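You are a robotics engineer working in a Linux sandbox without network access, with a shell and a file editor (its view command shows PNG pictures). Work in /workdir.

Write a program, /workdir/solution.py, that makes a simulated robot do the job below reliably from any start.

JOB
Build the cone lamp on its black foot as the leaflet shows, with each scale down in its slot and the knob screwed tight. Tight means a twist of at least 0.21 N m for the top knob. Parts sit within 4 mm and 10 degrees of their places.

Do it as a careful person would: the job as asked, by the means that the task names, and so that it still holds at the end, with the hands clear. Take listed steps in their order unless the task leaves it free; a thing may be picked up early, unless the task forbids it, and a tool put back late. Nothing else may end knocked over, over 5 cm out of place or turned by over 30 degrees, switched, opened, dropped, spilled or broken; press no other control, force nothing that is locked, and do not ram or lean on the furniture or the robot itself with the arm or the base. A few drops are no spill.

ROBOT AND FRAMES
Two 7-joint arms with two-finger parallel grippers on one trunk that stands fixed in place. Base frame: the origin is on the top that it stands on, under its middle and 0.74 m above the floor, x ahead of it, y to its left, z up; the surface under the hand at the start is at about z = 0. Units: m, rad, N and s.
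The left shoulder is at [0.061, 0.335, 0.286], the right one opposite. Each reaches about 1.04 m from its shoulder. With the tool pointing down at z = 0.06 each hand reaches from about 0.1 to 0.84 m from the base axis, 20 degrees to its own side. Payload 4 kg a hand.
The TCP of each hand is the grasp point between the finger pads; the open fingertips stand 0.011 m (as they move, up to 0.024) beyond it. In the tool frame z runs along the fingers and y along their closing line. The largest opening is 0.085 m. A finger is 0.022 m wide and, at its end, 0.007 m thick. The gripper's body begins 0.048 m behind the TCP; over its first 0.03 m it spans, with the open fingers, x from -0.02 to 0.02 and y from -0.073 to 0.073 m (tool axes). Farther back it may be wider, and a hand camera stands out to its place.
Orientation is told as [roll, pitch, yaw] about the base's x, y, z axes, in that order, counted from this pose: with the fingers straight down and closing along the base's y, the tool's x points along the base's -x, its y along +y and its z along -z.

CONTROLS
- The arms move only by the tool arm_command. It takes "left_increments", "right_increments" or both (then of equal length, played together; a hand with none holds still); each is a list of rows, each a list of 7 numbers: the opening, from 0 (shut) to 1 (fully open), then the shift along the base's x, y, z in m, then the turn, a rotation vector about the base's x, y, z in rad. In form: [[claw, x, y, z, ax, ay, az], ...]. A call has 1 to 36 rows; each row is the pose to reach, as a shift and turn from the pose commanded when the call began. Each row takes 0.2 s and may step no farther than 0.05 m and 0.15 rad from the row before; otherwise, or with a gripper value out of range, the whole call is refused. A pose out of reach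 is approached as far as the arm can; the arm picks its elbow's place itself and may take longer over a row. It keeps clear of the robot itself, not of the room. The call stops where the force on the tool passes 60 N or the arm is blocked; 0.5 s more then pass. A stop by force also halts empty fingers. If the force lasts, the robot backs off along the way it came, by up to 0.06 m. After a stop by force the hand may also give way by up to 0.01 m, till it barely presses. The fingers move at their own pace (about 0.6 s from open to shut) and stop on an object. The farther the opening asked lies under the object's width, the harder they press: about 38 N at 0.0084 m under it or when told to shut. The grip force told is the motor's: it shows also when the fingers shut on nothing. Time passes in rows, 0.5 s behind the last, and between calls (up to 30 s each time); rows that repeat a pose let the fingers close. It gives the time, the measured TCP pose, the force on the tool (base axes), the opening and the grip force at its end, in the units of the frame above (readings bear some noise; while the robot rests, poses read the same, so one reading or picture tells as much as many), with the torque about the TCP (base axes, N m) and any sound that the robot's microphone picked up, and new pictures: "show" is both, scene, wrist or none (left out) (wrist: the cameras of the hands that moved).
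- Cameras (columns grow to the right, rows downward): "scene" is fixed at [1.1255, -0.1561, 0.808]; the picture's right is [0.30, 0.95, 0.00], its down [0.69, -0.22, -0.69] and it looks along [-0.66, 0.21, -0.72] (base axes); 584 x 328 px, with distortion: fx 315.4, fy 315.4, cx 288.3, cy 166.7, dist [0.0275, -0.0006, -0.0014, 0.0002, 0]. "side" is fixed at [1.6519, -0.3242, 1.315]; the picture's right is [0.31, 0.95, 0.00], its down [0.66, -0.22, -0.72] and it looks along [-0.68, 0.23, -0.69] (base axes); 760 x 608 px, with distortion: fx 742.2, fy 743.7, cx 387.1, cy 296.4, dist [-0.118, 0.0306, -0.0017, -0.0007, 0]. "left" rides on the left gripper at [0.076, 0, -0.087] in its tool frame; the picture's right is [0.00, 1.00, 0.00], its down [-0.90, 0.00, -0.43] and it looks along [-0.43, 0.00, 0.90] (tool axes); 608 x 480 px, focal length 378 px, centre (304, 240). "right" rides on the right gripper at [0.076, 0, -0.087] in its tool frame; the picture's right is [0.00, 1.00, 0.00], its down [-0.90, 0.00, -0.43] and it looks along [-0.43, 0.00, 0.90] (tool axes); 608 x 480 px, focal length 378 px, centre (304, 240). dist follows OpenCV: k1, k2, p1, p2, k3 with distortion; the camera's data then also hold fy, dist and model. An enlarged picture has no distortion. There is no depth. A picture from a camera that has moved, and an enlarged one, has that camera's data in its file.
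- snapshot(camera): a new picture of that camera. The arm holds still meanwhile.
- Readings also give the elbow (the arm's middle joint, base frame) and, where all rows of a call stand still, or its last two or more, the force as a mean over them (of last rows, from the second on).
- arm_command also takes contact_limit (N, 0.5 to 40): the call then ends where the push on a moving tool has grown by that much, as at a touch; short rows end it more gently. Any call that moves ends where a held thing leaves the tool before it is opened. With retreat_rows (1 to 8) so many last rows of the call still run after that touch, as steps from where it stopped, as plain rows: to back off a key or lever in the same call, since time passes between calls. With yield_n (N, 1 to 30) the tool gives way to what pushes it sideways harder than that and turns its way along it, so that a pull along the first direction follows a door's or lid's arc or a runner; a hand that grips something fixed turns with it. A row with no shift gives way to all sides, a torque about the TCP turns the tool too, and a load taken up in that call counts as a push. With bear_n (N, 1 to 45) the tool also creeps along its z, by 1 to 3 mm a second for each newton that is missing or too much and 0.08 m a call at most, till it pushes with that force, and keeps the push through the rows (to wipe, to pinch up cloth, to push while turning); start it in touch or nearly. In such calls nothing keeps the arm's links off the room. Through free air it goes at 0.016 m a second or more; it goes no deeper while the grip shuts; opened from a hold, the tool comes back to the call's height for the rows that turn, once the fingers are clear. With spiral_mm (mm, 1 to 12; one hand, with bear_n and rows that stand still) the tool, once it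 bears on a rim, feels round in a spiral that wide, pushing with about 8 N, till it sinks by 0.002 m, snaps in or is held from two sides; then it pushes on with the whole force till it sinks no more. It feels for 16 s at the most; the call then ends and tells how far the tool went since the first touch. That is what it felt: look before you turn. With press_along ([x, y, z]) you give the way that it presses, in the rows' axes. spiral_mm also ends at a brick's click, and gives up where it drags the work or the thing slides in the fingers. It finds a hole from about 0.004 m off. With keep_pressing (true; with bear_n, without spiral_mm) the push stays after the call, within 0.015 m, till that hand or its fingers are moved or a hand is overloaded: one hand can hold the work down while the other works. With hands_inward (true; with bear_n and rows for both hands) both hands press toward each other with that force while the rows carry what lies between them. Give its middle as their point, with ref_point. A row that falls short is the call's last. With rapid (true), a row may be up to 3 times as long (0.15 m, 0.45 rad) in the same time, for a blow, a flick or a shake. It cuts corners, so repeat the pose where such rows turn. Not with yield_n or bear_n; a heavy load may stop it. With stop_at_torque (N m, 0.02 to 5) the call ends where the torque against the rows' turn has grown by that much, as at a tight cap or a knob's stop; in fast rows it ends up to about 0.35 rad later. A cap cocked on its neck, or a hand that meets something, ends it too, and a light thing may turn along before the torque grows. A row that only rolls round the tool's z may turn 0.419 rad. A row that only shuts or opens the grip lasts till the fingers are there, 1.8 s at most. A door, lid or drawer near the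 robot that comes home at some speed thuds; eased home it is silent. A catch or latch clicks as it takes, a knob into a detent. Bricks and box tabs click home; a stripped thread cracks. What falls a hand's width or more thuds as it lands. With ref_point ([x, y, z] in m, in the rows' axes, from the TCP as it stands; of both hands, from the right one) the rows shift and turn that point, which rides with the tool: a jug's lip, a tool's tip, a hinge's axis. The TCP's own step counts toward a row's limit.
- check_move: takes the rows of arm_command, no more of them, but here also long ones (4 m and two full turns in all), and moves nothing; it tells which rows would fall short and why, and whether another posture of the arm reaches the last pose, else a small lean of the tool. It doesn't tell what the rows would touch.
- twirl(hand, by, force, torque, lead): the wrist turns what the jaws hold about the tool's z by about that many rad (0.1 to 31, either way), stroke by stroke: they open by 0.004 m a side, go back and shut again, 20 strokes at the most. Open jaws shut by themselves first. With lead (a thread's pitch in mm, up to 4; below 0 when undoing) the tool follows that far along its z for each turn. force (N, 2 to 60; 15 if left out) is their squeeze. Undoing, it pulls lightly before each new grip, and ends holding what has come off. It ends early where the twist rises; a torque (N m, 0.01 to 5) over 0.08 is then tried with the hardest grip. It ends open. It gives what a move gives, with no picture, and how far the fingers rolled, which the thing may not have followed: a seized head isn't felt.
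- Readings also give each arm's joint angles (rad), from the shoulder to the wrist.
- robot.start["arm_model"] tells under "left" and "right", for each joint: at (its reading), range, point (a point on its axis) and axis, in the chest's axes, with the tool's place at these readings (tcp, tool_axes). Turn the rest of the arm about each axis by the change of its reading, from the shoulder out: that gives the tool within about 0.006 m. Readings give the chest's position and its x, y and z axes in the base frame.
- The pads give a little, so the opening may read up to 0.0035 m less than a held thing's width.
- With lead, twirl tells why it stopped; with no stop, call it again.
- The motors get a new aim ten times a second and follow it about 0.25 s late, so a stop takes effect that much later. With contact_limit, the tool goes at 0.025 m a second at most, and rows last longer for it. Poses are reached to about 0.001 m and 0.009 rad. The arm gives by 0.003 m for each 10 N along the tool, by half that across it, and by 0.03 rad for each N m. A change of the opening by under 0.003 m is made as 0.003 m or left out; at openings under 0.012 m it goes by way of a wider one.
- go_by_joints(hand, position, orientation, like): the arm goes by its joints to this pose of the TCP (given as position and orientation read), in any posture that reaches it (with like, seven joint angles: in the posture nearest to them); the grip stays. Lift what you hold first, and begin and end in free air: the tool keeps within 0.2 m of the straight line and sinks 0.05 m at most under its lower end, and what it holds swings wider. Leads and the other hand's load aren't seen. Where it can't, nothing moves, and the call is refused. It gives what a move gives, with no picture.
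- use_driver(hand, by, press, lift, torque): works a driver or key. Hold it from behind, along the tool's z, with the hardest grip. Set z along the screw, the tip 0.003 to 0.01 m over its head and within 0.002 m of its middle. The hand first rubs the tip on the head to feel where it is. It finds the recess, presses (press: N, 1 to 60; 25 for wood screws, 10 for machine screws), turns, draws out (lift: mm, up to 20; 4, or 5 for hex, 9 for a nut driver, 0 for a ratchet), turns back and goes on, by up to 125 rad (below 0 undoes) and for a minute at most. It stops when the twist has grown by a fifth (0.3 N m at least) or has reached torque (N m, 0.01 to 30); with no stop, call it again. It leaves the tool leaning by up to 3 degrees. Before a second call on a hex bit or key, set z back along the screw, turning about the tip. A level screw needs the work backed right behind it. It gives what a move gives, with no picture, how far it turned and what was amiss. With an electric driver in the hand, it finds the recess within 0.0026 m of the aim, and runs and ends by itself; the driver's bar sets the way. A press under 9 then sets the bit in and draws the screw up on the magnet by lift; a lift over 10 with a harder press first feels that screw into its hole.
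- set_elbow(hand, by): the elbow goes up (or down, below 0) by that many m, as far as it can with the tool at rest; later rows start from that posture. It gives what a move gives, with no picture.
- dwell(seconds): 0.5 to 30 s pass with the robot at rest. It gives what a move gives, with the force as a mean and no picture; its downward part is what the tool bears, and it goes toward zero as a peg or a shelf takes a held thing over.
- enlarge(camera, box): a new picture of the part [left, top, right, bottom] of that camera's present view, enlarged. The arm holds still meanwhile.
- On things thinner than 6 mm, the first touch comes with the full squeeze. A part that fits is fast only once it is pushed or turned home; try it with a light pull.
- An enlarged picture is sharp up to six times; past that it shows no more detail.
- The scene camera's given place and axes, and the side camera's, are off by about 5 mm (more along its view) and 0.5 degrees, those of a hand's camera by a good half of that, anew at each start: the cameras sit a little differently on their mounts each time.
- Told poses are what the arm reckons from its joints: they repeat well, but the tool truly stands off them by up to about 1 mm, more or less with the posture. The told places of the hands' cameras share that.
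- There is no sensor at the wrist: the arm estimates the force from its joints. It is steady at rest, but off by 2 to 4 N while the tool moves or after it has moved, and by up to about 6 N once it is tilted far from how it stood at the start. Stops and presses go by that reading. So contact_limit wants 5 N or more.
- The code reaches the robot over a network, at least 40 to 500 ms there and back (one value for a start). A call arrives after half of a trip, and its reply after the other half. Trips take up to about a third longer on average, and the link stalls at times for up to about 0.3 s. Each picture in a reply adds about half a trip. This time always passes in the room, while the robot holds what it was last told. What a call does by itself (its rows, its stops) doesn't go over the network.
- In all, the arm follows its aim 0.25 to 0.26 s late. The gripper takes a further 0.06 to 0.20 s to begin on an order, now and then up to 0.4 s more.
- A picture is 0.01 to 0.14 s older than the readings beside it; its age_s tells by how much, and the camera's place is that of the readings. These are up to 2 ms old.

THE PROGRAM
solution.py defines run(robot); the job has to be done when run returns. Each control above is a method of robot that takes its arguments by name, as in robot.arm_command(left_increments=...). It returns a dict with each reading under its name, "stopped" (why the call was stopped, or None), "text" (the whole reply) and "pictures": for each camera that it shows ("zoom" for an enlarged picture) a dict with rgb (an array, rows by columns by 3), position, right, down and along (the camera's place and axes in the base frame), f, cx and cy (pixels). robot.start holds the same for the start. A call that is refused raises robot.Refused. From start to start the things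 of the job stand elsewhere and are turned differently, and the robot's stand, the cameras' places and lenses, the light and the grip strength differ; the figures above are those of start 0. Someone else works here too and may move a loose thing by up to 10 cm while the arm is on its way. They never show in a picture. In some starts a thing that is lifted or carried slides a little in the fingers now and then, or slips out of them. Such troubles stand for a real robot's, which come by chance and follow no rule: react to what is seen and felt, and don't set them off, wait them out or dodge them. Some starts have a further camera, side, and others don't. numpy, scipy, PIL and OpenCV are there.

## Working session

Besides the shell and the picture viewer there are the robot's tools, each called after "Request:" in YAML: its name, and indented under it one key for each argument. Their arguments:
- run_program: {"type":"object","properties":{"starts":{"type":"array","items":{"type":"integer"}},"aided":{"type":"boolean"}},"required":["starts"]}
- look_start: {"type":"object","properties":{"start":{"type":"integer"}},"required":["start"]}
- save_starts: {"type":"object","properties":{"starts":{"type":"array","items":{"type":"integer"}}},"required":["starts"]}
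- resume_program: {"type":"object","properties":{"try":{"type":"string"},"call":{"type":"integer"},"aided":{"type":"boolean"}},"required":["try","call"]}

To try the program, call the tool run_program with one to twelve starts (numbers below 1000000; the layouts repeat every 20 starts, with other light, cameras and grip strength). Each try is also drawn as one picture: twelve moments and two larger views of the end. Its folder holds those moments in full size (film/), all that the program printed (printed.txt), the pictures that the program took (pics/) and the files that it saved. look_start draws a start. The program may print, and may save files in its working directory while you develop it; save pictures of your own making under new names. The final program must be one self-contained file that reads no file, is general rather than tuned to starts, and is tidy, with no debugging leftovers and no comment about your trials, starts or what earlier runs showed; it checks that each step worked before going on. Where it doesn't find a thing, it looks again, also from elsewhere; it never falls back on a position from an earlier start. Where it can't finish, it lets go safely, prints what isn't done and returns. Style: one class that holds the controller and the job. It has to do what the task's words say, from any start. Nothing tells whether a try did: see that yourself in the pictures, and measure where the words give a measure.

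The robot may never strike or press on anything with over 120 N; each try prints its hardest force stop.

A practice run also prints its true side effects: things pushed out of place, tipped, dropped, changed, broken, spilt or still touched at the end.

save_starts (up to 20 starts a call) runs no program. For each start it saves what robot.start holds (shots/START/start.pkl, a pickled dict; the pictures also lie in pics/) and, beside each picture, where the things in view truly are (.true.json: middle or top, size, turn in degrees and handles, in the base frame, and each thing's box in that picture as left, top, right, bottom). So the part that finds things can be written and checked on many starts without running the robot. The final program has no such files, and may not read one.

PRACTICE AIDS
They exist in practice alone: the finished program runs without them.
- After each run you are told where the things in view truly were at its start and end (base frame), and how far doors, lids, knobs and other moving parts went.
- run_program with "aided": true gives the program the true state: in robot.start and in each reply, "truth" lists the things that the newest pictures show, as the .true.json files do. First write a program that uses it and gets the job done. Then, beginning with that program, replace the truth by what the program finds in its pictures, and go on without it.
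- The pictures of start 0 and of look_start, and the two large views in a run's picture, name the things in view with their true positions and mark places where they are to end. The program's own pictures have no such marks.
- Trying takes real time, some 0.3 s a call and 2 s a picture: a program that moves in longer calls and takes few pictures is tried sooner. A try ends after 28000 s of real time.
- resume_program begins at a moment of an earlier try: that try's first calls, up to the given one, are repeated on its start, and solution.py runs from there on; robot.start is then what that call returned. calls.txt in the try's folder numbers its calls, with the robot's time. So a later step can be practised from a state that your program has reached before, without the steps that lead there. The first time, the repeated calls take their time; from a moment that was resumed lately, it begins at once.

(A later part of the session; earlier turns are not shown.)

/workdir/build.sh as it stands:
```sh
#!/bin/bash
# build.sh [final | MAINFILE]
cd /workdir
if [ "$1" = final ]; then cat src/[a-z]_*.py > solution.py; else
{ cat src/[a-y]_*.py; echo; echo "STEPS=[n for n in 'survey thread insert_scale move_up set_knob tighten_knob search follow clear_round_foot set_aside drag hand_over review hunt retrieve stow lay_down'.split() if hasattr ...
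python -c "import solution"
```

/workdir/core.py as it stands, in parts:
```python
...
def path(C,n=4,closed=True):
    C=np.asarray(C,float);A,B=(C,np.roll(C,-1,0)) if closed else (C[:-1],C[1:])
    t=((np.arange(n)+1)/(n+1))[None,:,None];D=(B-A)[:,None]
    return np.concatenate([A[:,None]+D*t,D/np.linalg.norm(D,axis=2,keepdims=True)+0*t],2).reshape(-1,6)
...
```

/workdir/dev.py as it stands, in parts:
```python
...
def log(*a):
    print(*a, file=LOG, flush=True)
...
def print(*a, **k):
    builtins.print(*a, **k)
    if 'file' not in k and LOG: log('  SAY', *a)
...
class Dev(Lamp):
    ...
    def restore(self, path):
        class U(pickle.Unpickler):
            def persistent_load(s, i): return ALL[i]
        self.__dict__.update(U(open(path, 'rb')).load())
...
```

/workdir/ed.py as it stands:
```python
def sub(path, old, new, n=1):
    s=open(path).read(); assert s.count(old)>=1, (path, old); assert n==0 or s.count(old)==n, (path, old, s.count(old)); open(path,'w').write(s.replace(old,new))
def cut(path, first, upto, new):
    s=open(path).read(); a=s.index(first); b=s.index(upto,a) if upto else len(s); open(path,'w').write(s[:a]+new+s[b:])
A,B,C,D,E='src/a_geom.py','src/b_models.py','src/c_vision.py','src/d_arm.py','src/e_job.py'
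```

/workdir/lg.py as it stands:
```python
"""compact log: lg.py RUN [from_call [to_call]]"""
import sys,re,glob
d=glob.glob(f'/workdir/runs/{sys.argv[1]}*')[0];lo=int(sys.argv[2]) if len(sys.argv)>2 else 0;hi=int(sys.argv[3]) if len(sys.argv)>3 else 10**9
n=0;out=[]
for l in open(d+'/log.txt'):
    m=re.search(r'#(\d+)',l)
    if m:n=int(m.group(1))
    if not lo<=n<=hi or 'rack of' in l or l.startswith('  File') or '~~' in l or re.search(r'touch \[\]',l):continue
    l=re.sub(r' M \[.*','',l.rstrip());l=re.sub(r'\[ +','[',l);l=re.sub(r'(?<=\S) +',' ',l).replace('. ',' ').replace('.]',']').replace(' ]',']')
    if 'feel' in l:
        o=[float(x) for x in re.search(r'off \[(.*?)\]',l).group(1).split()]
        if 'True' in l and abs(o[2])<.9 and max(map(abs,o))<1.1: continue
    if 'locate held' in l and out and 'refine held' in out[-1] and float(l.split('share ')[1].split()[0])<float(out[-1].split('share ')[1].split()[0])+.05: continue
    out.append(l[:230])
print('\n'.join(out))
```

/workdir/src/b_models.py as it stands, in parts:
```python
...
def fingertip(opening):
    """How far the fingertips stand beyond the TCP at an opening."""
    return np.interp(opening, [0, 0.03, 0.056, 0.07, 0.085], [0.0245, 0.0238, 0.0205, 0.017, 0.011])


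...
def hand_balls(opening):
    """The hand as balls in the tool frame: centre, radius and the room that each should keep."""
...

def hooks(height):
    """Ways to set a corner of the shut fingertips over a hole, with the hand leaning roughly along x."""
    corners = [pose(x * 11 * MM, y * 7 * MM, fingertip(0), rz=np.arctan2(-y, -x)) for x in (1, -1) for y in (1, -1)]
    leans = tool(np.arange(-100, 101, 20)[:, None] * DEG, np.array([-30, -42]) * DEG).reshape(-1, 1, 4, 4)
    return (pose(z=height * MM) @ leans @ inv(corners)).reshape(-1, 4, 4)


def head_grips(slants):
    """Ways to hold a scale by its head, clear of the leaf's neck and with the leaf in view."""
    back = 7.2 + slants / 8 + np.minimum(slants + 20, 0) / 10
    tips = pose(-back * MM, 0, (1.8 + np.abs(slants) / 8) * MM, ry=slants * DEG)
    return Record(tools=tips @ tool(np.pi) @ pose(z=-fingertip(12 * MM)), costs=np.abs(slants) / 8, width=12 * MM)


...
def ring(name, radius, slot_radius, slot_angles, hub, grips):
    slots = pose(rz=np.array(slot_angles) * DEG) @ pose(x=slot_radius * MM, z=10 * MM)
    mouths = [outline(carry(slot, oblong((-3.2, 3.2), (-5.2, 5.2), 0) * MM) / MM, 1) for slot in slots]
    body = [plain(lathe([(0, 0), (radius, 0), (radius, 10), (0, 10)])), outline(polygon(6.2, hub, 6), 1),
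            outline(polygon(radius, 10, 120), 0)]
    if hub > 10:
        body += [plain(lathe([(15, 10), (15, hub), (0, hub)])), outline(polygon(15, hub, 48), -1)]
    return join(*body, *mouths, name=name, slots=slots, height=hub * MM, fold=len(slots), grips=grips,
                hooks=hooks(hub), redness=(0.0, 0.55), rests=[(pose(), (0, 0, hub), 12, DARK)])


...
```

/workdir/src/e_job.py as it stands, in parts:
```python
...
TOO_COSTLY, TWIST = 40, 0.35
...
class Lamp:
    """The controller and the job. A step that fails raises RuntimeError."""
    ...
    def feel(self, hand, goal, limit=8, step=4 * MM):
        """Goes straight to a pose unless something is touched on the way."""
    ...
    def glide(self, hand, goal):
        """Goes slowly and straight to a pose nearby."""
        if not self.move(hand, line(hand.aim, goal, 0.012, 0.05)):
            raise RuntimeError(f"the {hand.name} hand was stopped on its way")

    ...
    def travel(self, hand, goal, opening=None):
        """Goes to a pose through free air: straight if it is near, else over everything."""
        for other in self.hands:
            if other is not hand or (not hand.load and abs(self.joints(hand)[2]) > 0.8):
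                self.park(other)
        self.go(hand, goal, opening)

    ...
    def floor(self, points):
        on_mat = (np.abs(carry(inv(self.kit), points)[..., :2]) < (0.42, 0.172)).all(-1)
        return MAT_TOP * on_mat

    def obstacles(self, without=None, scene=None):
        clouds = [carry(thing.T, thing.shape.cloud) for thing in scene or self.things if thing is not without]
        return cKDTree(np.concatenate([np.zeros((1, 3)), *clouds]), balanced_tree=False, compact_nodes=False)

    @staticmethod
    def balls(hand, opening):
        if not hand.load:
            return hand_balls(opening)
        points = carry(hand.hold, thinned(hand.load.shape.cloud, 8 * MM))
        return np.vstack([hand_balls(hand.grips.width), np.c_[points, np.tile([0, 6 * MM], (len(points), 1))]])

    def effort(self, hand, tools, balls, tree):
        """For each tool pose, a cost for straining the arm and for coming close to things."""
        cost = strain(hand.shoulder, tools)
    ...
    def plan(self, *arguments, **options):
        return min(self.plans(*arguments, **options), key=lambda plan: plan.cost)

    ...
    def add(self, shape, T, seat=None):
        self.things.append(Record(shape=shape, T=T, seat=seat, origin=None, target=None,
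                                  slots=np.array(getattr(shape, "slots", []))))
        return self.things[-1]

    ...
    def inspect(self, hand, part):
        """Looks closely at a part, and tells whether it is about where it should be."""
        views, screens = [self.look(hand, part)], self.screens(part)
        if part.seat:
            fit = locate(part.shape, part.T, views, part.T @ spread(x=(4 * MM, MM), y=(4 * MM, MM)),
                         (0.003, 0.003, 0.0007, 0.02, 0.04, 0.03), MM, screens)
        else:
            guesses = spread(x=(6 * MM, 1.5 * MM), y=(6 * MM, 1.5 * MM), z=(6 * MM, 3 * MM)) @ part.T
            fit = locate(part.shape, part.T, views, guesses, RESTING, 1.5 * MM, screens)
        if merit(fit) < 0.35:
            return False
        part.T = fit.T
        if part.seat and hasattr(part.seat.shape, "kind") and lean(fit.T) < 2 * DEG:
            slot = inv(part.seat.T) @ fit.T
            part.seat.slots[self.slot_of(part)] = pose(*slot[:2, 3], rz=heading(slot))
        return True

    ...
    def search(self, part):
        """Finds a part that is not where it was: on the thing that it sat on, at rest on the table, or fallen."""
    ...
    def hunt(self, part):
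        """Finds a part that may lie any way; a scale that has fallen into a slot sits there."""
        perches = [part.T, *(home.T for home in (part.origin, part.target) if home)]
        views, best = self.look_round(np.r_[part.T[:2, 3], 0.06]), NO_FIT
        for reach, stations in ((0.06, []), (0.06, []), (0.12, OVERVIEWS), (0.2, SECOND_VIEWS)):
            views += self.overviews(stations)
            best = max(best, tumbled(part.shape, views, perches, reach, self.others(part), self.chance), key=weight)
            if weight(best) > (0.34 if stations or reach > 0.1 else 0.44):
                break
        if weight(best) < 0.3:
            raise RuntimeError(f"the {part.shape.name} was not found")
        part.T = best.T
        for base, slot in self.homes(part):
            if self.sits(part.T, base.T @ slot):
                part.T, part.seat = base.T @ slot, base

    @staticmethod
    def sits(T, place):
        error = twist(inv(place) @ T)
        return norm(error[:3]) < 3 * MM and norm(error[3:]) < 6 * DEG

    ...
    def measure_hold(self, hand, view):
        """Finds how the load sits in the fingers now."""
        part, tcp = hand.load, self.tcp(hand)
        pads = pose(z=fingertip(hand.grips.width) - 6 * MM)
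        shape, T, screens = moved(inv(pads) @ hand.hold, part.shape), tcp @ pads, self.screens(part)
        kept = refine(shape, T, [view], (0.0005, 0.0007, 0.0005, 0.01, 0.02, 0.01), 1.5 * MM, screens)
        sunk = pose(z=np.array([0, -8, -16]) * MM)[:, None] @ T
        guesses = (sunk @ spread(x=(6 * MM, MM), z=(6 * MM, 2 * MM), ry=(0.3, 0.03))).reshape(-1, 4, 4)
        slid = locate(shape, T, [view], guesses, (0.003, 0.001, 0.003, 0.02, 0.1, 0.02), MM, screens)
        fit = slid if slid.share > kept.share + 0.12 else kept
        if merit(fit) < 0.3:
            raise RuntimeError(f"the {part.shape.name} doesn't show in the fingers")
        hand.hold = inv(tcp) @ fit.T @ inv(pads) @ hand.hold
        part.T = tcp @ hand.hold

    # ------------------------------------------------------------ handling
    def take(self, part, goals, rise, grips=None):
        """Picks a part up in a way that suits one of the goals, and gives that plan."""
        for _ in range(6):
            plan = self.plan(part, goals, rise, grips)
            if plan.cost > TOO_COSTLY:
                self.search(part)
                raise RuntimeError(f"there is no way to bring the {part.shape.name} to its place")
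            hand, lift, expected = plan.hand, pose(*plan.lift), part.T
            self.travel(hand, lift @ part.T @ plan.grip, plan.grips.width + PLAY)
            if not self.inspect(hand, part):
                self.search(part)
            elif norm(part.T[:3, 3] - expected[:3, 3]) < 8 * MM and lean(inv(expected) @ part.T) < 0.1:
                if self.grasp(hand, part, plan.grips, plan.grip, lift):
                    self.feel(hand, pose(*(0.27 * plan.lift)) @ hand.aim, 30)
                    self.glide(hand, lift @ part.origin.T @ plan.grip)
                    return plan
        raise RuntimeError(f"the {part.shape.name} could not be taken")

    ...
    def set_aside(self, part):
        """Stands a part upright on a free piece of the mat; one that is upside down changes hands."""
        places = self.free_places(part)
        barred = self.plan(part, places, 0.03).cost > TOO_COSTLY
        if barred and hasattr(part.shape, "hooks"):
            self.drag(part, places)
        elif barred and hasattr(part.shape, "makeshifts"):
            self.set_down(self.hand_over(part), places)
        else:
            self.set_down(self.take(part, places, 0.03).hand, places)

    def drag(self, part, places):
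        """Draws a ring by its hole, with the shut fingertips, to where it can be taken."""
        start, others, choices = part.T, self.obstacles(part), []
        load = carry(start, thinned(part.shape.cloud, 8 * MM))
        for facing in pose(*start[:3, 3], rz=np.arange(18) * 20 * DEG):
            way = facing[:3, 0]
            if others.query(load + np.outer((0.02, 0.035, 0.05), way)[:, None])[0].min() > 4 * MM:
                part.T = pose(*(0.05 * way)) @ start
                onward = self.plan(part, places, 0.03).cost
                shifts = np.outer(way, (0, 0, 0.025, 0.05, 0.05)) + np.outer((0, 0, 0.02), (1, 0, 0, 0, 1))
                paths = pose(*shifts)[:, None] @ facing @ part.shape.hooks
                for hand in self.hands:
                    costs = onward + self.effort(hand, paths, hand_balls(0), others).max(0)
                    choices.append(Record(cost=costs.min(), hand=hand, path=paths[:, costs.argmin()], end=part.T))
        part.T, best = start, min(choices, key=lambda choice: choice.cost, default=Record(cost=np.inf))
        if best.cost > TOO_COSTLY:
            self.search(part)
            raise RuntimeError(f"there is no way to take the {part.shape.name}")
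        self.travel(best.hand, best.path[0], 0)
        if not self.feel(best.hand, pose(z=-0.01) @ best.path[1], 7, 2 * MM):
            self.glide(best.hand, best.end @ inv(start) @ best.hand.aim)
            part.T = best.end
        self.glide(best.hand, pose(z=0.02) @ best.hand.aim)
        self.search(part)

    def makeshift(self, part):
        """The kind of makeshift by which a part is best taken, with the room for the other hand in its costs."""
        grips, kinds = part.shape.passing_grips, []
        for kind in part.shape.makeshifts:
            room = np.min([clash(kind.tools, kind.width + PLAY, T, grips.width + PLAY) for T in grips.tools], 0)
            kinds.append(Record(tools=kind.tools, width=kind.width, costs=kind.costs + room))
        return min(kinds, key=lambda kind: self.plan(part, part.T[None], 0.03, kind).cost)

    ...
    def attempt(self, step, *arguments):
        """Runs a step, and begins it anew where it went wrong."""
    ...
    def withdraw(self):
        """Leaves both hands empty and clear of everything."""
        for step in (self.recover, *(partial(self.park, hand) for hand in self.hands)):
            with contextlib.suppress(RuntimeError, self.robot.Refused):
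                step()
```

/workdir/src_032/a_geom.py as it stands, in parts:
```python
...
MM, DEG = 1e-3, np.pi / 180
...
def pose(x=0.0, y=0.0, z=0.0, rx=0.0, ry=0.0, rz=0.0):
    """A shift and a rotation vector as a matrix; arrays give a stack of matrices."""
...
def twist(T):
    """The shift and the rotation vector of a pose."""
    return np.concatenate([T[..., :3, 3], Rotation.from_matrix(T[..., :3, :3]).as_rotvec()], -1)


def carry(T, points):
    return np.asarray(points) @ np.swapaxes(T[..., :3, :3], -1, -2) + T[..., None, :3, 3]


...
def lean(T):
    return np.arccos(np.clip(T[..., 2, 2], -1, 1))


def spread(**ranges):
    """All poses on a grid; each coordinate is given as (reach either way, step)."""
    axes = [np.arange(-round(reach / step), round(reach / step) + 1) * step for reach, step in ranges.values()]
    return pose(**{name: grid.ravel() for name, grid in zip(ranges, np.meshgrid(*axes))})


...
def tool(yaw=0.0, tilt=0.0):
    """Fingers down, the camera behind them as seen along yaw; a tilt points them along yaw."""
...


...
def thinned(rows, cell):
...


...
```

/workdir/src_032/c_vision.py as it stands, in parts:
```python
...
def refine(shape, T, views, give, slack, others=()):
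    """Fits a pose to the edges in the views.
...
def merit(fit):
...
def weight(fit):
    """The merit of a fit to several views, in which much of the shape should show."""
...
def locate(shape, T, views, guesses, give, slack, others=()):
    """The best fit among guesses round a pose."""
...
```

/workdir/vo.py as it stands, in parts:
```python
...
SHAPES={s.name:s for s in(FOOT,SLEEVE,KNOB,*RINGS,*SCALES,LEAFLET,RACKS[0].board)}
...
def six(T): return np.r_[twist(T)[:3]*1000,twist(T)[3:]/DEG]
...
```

```bash
cd /workdir && cat > e8.py <<'E'
from ed import *
cut(B,'def hooks(height)','def head_grips','''def hooks(holes, yaw):
    """Ways to set a corner of the shut fingertips over one of some holes, with the hand leaning roughly along yaw."""
    corners = [pose(x * 11 * MM, y * 7 * MM, fingertip(0), rz=np.arctan2(-y, -x)) for x in (1, -1) for y in (1, -1)]
    leans = tool(yaw + np.arange(-90, 91, 30)[:, None] * DEG, np.array([-35, -45]) * DEG).reshape(-1, 1, 4, 4)
    return (pose(*holes.T)[:, None, None] @ leans @ inv(corners)).reshape(-1, 4, 4)


''')
sub(B,'hooks=hooks(hub), ','')
sub(E,'hasattr(part.shape, "hooks")','len(part.slots)')
cut(E,'    def drag(self','    def makeshift(self','''    def drag(self, ring, places):
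        """Hooks a ring by a slot, and draws it to where it can be taken."""
        start, others, choices = ring.T, self.obstacles(ring), []
        load, holes = carry(start, thinned(ring.shape.cloud, 8 * MM)), (start @ ring.slots)[:, :3, 3]
        for yaw in np.arange(18) * 20 * DEG:
            way = pose(rz=yaw)[:3, 0]
            if others.query(load + np.outer((0.02, 0.035, 0.05), way)[:, None])[0].min() > 4 * MM:
                ring.T = pose(*(0.05 * way)) @ start
                onward = self.plan(ring, places, 0.03).cost
                shifts = np.outer(way, (0, 0, 0.025, 0.05, 0.05)) + np.outer((0, 0, 0.02), (1, 0, 0, 0, 1))
                paths = pose(*shifts)[:, None] @ hooks(holes[(holes - start[:3, 3]) @ way > 0], yaw)
                for hand in self.hands:
                    costs = onward + self.effort(hand, paths, hand_balls(0), others).max(0)
                    choices.append(Record(cost=costs.min(), hand=hand, path=paths[:, costs.argmin()], way=0.05 * way))
        ring.T, best = start, min(choices, key=lambda choice: choice.cost, default=Record(cost=np.inf))
        if best.cost > TOO_COSTLY:
            self.search(ring)
            raise RuntimeError(f"there is no way to take the {ring.shape.name}")
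        hand = best.hand
        self.travel(hand, best.path[0], 0)
        if self.inspect(hand, ring):
            hooked = pose(*(ring.T - start)[:2, 3], -0.01) @ best.path[1]
            self.glide(hand, pose(z=0.02) @ hooked)
            if not self.feel(hand, hooked, 7, 2 * MM):
                self.glide(hand, pose(*best.way) @ hand.aim)
                ring.T = pose(*best.way) @ ring.T
            self.glide(hand, pose(z=0.02) @ hand.aim)
        self.search(ring)

''')
sub(E,'''        if merit(fit) < 0.35:
            return False
        part.T = fit.T
        if part.seat and''','''        if merit(fit) < 0.35:
            return False
        part.T = fit.T
        self.measure_turn(part, views[0])
        if part.seat and''')
sub(E,'''    @staticmethod
    def slot_of(scale):''','''    def measure_turn(self, part, view):
        """Finds by a ring's slots whether it has turned about its own axis."""
        if len(part.slots):
            give, screens = (0.002, 0.002, 0.001, 0.01, 0.01, 0.02), self.screens(part)
            kept = refine(part.shape, part.T, [view], give, MM, screens)
            turned = locate(part.shape, part.T, [view], part.T @ spread(rz=(np.pi / len(part.slots), 0.02)), give,
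                            1.5 * MM, screens)
            if turned.share > kept.share + 0.06:
                part.T = turned.T

    @staticmethod
    def slot_of(scale):''')
sub(E,'''        hand.hold = inv(tcp) @ fit.T @ inv(pads) @ hand.hold
        part.T = tcp @ hand.hold
''','''        part.T = fit.T @ inv(pads) @ hand.hold
        self.measure_turn(part, view)
        hand.hold = inv(tcp) @ part.T
''')
sub(E,'''            elif norm(part.T[:3, 3] - expected[:3, 3]) < 8 * MM and lean(inv(expected) @ part.T) < 0.1:''','''            elif self.sits(part.T, expected, 8 * MM):''')
sub(E,'''    def sits(T, place):
        error = twist(inv(place) @ T)
        return norm(error[:3]) < 3 * MM and''','''    def sits(T, place, within=3 * MM):
        error = twist(inv(place) @ T)
        return norm(error[:3]) < within and''')
E
python e8.py && cat > t20.py <<'E'
from vo import *
import re
for run in sorted(glob.glob('runs/029*')+glob.glob('runs/032*')):
  run=run.split('/')[1]
  cur=None
  for l in open(f'runs/{run}/log.txt'):
    m=re.match(r'(thread|set_aside|insert_scale|set_knob) (.*?) ?#',l)
    if m: cur=m.group(2) if m.group(1) in('thread','set_aside') else None
    m=re.search(r'refine held v(\d+)',l)
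    if m and cur and 'ring' in cur:
        d0=pickle.load(open(f'runs/{run}/v{m.group(1)}.pkl','rb'));v=Record(**d0);v.slopes={}
        v.root=cv2.GaussianBlur(np.sqrt(v.rgb.astype(np.float32)+8),(0,0),0.8)
        d=Lamp.__new__(Lamp); d.things=[]
        for n,T in v.things: d.add(SHAPES[n],T)
        part=[t for t in d.things if t.shape.name==cur][0]
        hand=Record(load=part,hold=v.hold,grips=part.shape.grips); d.tcp=lambda h:v.tcp
        d.measure_hold(hand,v)
        print(run,m.group(1),cur,six(inv(v.hold)@hand.hold).round(1),round(refine(part.shape,part.T,[v],[1e-5]*6,MM,d.screens(part)).share,2))
E
python t20.py
```

```text
029_start10 22 large ring [ 0.7 -0.8 -0.1  0.   0.   0. ] 0.74
029_start10 48 medium ring [ 1.1  0.5 -0.   0.2 -0.2 -0. ] 0.85
029_start10 72 small ring [ 0.4  0.1  0.2  0.3 -0.3 -0. ] 0.55
029_start14 22 large ring [0.1 0.4 0.4 0.  0.  0.1] 0.74
029_start14 48 medium ring [ 1.4  0.3 -0.9  0.1  0.  -0.2] 0.79
029_start14 72 small ring [ 0.2  0.1  0.2  0.1 -0.1 -0.1] 0.54
029_start15 22 large ring [-0.4 -0.1 -2.   1.  -0.7  3.5] 0.75
029_start15 49 medium ring [-0.3 -0.2  0.  -0.2  0.1  0. ] 0.79
029_start15 51 medium ring [ 0.  -0.2 -4.5  0.2  0.  -0.1] 0.78
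029_start15 75 small ring [ 0.3  1.  -0.2  0.3 -0.1 -0.1] 0.65
029_start18 22 large ring [ 0.4  0.4 -0.4  0.1  0.   0.1] 0.82
029_start18 48 medium ring [-0.1  0.5 -0.1  0.1  0.  -0. ] 0.79
029_start18 73 small ring [ 0.2  0.6  0.3  0.2 -0.1 -0.2] 0.88
029_start19 22 large ring [-0.  -0.5 -0.3  0.   0.1  0. ] 0.63
029_start19 48 medium ring [-0.8 -0.6  0.6  0.   0.2 -0.1] 0.84
029_start19 72 small ring [ 0.   0.1 -0.6 -0.1  0.2 -0. ] 0.66
029_start24 22 large ring [ 1.   0.1  0.2  0.1 -0.3  0. ] 0.7
029_start24 48 medium ring [ 0.4  0.1 -0.3  0.1  0.1 -0.1] 0.79
029_start24 72 small ring [-0.2 -0.3 -0.3  0.1  0.  -0.2] 0.49
029_start25 24 large ring [0.6 0.  0.1 0.2 0.  0.1] 0.63
029_start25 50 medium ring [ 0.1  0.1 -0.1  0.1 -0.2 -0.2] 0.76
029_start25 74 small ring [-0.4 -0.1 -0.8  0.3 -0.1 -0. ] 0.79
029_start27 22 large ring [-0.2  0.   0.1  0.1  0.1  0.1] 0.75
029_start27 48 medium ring [ 0.6  0.2  0.3  0.   0.1 -0. ] 0.79
029_start27 72 small ring [ 1.   0.2  0.3 -0.3  0.1  0. ] 0.71
029_start32 22 large ring [-0.5  0.   0.5 -0.1  0.   0. ] 0.8
029_start32 48 medium ring [ 0.2  0.4  0.   0.   0.  -0.1] 0.87
029_start32 72 small ring [ 0.  -0.4  0.3 -0.1  0.1  0. ] 0.65
029_start33 17 small ring [-0.   0.6  0.   0.   0.1  0.1] 0.93
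029_start33 28 large ring [-0.3  0.6 -0.2 -0.   0.   0. ] 0.74
029_start33 54 medium ring [ 0.1 -0.2  0.3  0.1 -0.   0.1] 0.85
029_start33 79 small ring [ 0.   0.2 -0.2  0.   0.  -0.1] 0.59
029_start6 22 large ring [ 0.   0.   0.1 -0.1 -0.1 -0.1] 0.71
029_start6 48 medium ring [ 0.1  0.5 -0.1  0.1  0.2  0. ] 0.74
029_start6 72 small ring [-0.6  0.3 -0.6  0.2 -0.  -0.1] 0.79
032_start37 25 large ring [ 0.2 -0.   0.1  0.1 -0.  -0. ] 0.72
032_start37 86 medium ring [-0.1  0.7 -0.2 -0.  -0.1 -0. ] 0.82
032_start40 24 large ring [ 0.3  0.2  0.1  0.  -0.1  0.1] 0.56
032_start40 58 medium ring [-0.7 -0.1  0.  -0.1  0.1 -0.2] 0.83
032_start40 108 small ring [-0.2 -0.8 -0.2 -0.2 -0.2 -0. ] 0.62
032_start42 24 large ring [-0.8 -1.9 -1.3  1.6 -0.4 -8.6] 0.69
032_start42 26 large ring [-0.3  0.2  0.  -0.   0.  -7.7] 0.68
032_start42 28 large ring [ 0.1 -0.3  0.  -0.1 -0.  -7.5] 0.68
032_start42 30 large ring [ 0.2  0.2  0.6 -0.  -0.1 -7.5] 0.68
032_start42 32 large ring [ 0.1  0.3 -1.2 -0.1  0.  -7.4] 0.69
032_start42 34 large ring [ 0.3 -0.4  0.2  0.  -0.1 -7.4] 0.67
032_start42 35 large ring [-0.7  0.3 -0.1 -0.   0.3 -7.3] 0.85
032_start42 38 large ring [ -0.    0.1   0.1   0.1   0.  -11. ] 0.69
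032_start42 40 large ring [ -0.2   0.1  -0.    0.1   0.  -11. ] 0.68
032_start42 42 large ring [  0.1   0.2  -0.1   0.1   0.1 -11.2] 0.68
032_start42 44 large ring [  0.   -0.5   0.4   0.1   0.1 -11.3] 0.67
032_start42 46 large ring [ -0.1   0.5  -2.4   0.2  -0.1 -13.9] 0.69
032_start42 48 large ring [ -0.3   0.1  -1.1   0.1  -0.  -13.4] 0.69
032_start42 49 large ring [ -0.4   0.   -4.3   0.    0.1 -14.2] 0.89
032_start42 52 large ring [  0.2  -0.6  -0.3   0.1  -0.  -11.2] 0.67
032_start42 54 large ring [ -0.3   0.5   0.1  -0.    0.2 -11.4] 0.67
032_start42 56 large ring [  0.3  -0.    0.1   0.2   0.1 -11.4] 0.68
032_start42 58 large ring [  0.1   0.3   0.6   0.1   0.2 -11.7] 0.67
032_start42 60 large ring [ -0.1  -0.5  -0.5   0.1   0.1 -12.4] 0.67
032_start42 62 large ring [ -0.1   0.2  -0.6   0.1   0.2 -12.6] 0.67
032_start42 63 large ring [ -0.3   0.3  -6.2   0.2  -0.2 -15.4] 0.88
032_start42 66 large ring [ -0.2  -0.1  -3.1  -0.2   0.1 -14.1] 0.71
032_start42 68 large ring [  0.5  -0.1  -1.8   0.7  -0.5 -13.9] 0.7
032_start42 70 large ring [ -0.1   0.3  -0.1  -0.   -0.1 -13.6] 0.7
032_start42 72 large ring [  0.4   0.5  -0.2   0.2   0.1 -13.3] 0.7
032_start42 74 large ring [  0.3  -0.4   0.5  -0.    0.2 -13.4] 0.67
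032_start42 76 large ring [ -0.7  -0.6  -5.6   0.    0.2 -13.9] 0.71
032_start42 77 large ring [ -0.3   0.3  -0.5   0.    0.2 -13.3] 0.89
032_start42 80 large ring [  0.1  -0.5  -0.7  -0.    0.  -11.4] 0.69
032_start42 82 large ring [ -0.1   0.4  -0.3   0.4   0.  -11.3] 0.69
032_start42 84 large ring [  0.2  -0.1   0.2  -0.1   0.1 -11.3] 0.68
032_start42 86 large ring [  0.    0.4  -0.2   0.3   0.1 -11.5] 0.68
032_start42 88 large ring [ -0.   -0.5   0.6  -0.    0.1 -11.8] 0.68
032_start42 90 large ring [  0.3  -0.1  -0.    0.2   0.1 -12.2] 0.67
032_start44 22 large ring [ 0.5  0.6 -0.4 -0.7  0.2  4.6] 0.77
032_start44 24 large ring [ 0.3  0.3  0.  -0.   0.1  4.3] 0.78
032_start44 69 medium ring [-0.2 -0.9  0.6 -0.1  0.1  0.2] 0.87
032_start44 105 small ring [ 0.2  0.3 -0.3  0.1 -0.1  0.1] 0.55
```

```bash
cd /workdir && python - <<'E'
from ed import *
sub(E,'if weight(best) > (0.34 if stations or reach > 0.1 else 0.44):','if weight(best) > 0.44:')
E
grep -hE "locate (sleeve|knob) " runs/029*/log.txt | python -c "
import sys,re,numpy as np
a=np.array([[float(x) for x in re.search(r'\[(.*?)\]',l).group(1).split()] for l in sys.stdin]);print(np.sort(np.linalg.norm(a[:,3:],axis=1))[-15:])"
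cat > x4.py <<'E'
def MAIN(d):
    d.restore('/workdir/runs/032_start37/state62.pkl'); d.calls=62
    d.attempt(d.clear_round_foot); d.withdraw()
E
./build.sh x4.py
```

```text
[ 5.10979452  5.47813837  5.61159514  5.80689246  5.90338886  6.70149237
  7.00571196  7.07248188  7.40270221  8.47112743  8.66140866  8.67525216
  9.04046459 10.52520784 11.78728128]
```

Request:
resume_program:
  try: "032_start37"
  call: 62

```text
start 37: the program ran to its end; ended at 199 s after 41 calls; force stops 0; side effects: none; picture: runs/033_start37/film.png
truly, at the start (base frame, m): light sleeve middle [0.54, 0.013, 0.052], turned 175.0 degrees; large lamp ring middle [0.651, -0.064, 0.029], turned 135.0 degrees; large veneer scale middle [0.743, -0.135, 0.069], turned 135.0 degrees; large veneer scale middle [0.673, -0.206, 0.069], turned 135.0 degrees; large veneer scale middle [0.602, -0.277, 0.069], turned 135.0 degrees; large veneer scale middle [0.791, -0.183, 0.069], turned -45.0 degrees; large veneer scale middle [0.72, -0.253, 0.069], turned -45.0 degrees; large veneer scale middle [0.65, -0.324, 0.069], turned -45.0 degrees; medium lamp ring middle [0.572, -0.165, 0.027], turned -56.0 degrees; medium veneer scale middle [0.28, 0.328, 0.078], turned 135.0 degrees; medium veneer scale middle [0.209, 0.258, 0.078], turned 135.0 degrees; medium veneer scale middle [0.138, 0.187, 0.078], turned 135.0 degrees; medium veneer scale middle [0.335, 0.273, 0.078], turned -45.0 degrees; medium veneer scale middle [0.265, 0.202, 0.078], turned -45.0 degrees; medium veneer scale middle [0.194, 0.131, 0.078], turned -45.0 degrees; small lamp ring middle [0.329, 0.053, 0.014], turned 64.0 degrees
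truly, at the end (base frame, m): light sleeve middle [0.54, 0.013, 0.052], turned 175.0 degrees; large lamp ring middle [0.651, -0.064, 0.029], turned 135.0 degrees; large veneer scale middle [0.743, -0.135, 0.069], turned 135.0 degrees; large veneer scale middle [0.673, -0.206, 0.069], turned 135.0 degrees; large veneer scale middle [0.602, -0.277, 0.069], turned 135.0 degrees; large veneer scale middle [0.791, -0.183, 0.069], turned -45.0 degrees; large veneer scale middle [0.72, -0.253, 0.069], turned -45.0 degrees; large veneer scale middle [0.65, -0.324, 0.069], turned -45.0 degrees; medium lamp ring middle [0.572, -0.165, 0.027], turned -56.0 degrees; medium veneer scale middle [0.28, 0.328, 0.078], turned 135.0 degrees; medium veneer scale middle [0.209, 0.258, 0.078], turned 135.0 degrees; medium veneer scale middle [0.138, 0.187, 0.078], turned 135.0 degrees; medium veneer scale middle [0.335, 0.273, 0.078], turned -45.0 degrees; medium veneer scale middle [0.265, 0.202, 0.078], turned -45.0 degrees; medium veneer scale middle [0.194, 0.131, 0.078], turned -45.0 degrees; small lamp ring middle [0.523, 0.113, 0.014], turned -165.0 degrees
```

```bash
cd /workdir && python lg.py 033_start37; grep -hE "locate (sleeve|knob) " runs/029*/log.txt | python -c "
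import sys,re,numpy as np
for l in sys.stdin:
  a=[float(x) for x in re.search(r'\[(.*?)\]',l).group(1).split()]
  if np.linalg.norm(a[3:])>6: print(l,end='')"
```

```text
clear_round_foot #62 t=105 cpu=0
   plan medium ring at [571.6 -165.8 9.7] yaw 4.6 lean 0.6: right cost 0.1 tool lean 24 lift [0 0 45] posture [0.5 1 -2.1]
   plan small ring at [327.7 52.1 12.2] yaw 64.2 lean 1.1: left cost 95.8 tool lean 20 lift [-29.4 -69 12] posture [0.4 0.8 -2.5]
set_aside small ring #62 t=105 cpu=1
   plan small ring at [327.7 52.1 12.2] yaw 64.2 lean 1.1: left cost 72.6 tool lean 49 lift [22.4 -32.8 45] posture [0.1 1.7 -3.1]
drag small ring #62 t=105 cpu=2
    locate small ring v16 [1.8 -1.6 -1.1 -1.2 0.4 0.4] share 0.92 n 121
    refine small ring v16 [-0 0 -0 0 0 -0] share 0.92 n 121
    locate small ring v16 [-0 0 -0 0 0 0.1] share 0.92 n 121
    feel #70 False off [0.3 0.4 4] F [1.1 -1.6 0.7]
search small ring #72 t=131 cpu=8
    detect small ring v17 [322.5 10.8 12.3] yaw 54.1 lean 0.4 share 0.97 n 154
   plan small ring at [322.5 10.8 12.3] yaw 54.1 lean 0.4: right cost 86.1 tool lean 20 lift [4.4 -74.9 12] posture [1.1 0.3 -2]
set_aside small ring #77 t=141 cpu=9
   plan small ring at [322.5 10.8 12.3] yaw 54.1 lean 0.4: left cost 3.2 tool lean 35 lift [11.8 -26.7 52.4] posture [0.1 1.4 -3]
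   plan small ring at [322.5 10.8 12.3] yaw 54.1 lean 0.4: left cost 3.2 tool lean 35 lift [11.8 -26.7 52.4] posture [0.1 1.4 -3]
    locate small ring v18 [0.3 -0.5 -1.3 0.4 0.1 -0] share 0.97 n 176
    refine small ring v18 [-0 0 0 0 0 0] share 0.97 n 176
    locate small ring v18 [-0 0 0 0 0 0] share 0.97 n 176
    grip True w 56.2 f 30.3 F [0.7 -3.1 4.1]
    refine held v19 [0.4 0.1 -0.4 -0.2 0.2 -0.1] share 0.92 n 188
    refine small ring v19 [0 -0 0 -0 -0.1 -0] share 0.92 n 188
    locate small ring v19 [0 -0 0 -0 -0.1 -0] share 0.92 n 188
    feel #95 False off [0.2 -0.5 4.8] F [-0.3 0.4 1.9]
   plan small ring at [522.8 111.9 11.8] yaw -164.9 lean 0.3: left cost 0.1 tool lean 0 lift [0 0 45] posture [-0 0.7 -0.7]
   plan knob at [608.8 81.5 9] yaw 7.9 lean 3.6: left cost 0.1 tool lean 4 lift [0 0 45] posture [-0.1 1.1 1.1]
end #103 t=199 cpu=12
    locate knob v85 [-1.7 -0.4  2.8 -4.1  3.6  4.5] share 0.83 n 132
    locate knob v85 [-1.8  1.9  5.1  5.8  2.7 -9.9] share 0.65 n 108
    locate knob v86 [ 2.1 -2.9 -2.4 -7.  -5.1  0.1] share 0.95 n 116
    locate knob v88 [ 0.8 -0.   1.9  1.6 -1.4 -8.2] share 0.94 n 78
    locate knob v85 [-0.3  1.2  0.1  1.1  0.3 -8.6] share 0.99 n 46
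    locate knob v85 [ 1.8  1.8  1.7  1.7 -4.2 -9.5] share 0.73 n 127
    locate knob v91 [ 0.1 -0.2  0.   0.2  0.2 -7. ] share 0.80 n 122
    locate knob v85 [-0.4  1.9  1.2  4.2  0.3 -8. ] share 0.91 n 126
    locate knob v91 [-0.4  0.1 -0.3 -0.1 -0.1  6.7] share 0.75 n 123
    locate knob v91 [-0.4  0.2 -0.3  0.  -0.2 -7.4] share 0.83 n 122
```

```bash
cd /workdir && python - <<'E'
from ed import *
sub(E,'''    def sits(T, place, within=3 * MM):
        error = twist(inv(place) @ T)
        return norm(error[:3]) < within and norm(error[3:]) < 6 * DEG''','''    def sits(T, place, distance=3 * MM, angle=6 * DEG):
        error = twist(inv(place) @ T)
        return norm(error[:3]) < distance and norm(error[3:]) < angle''')
sub(E,'self.sits(part.T, expected, 8 * MM)','self.sits(part.T, expected, 8 * MM, 9 * DEG)')
E
./build.sh
```

```text
(no output)
```

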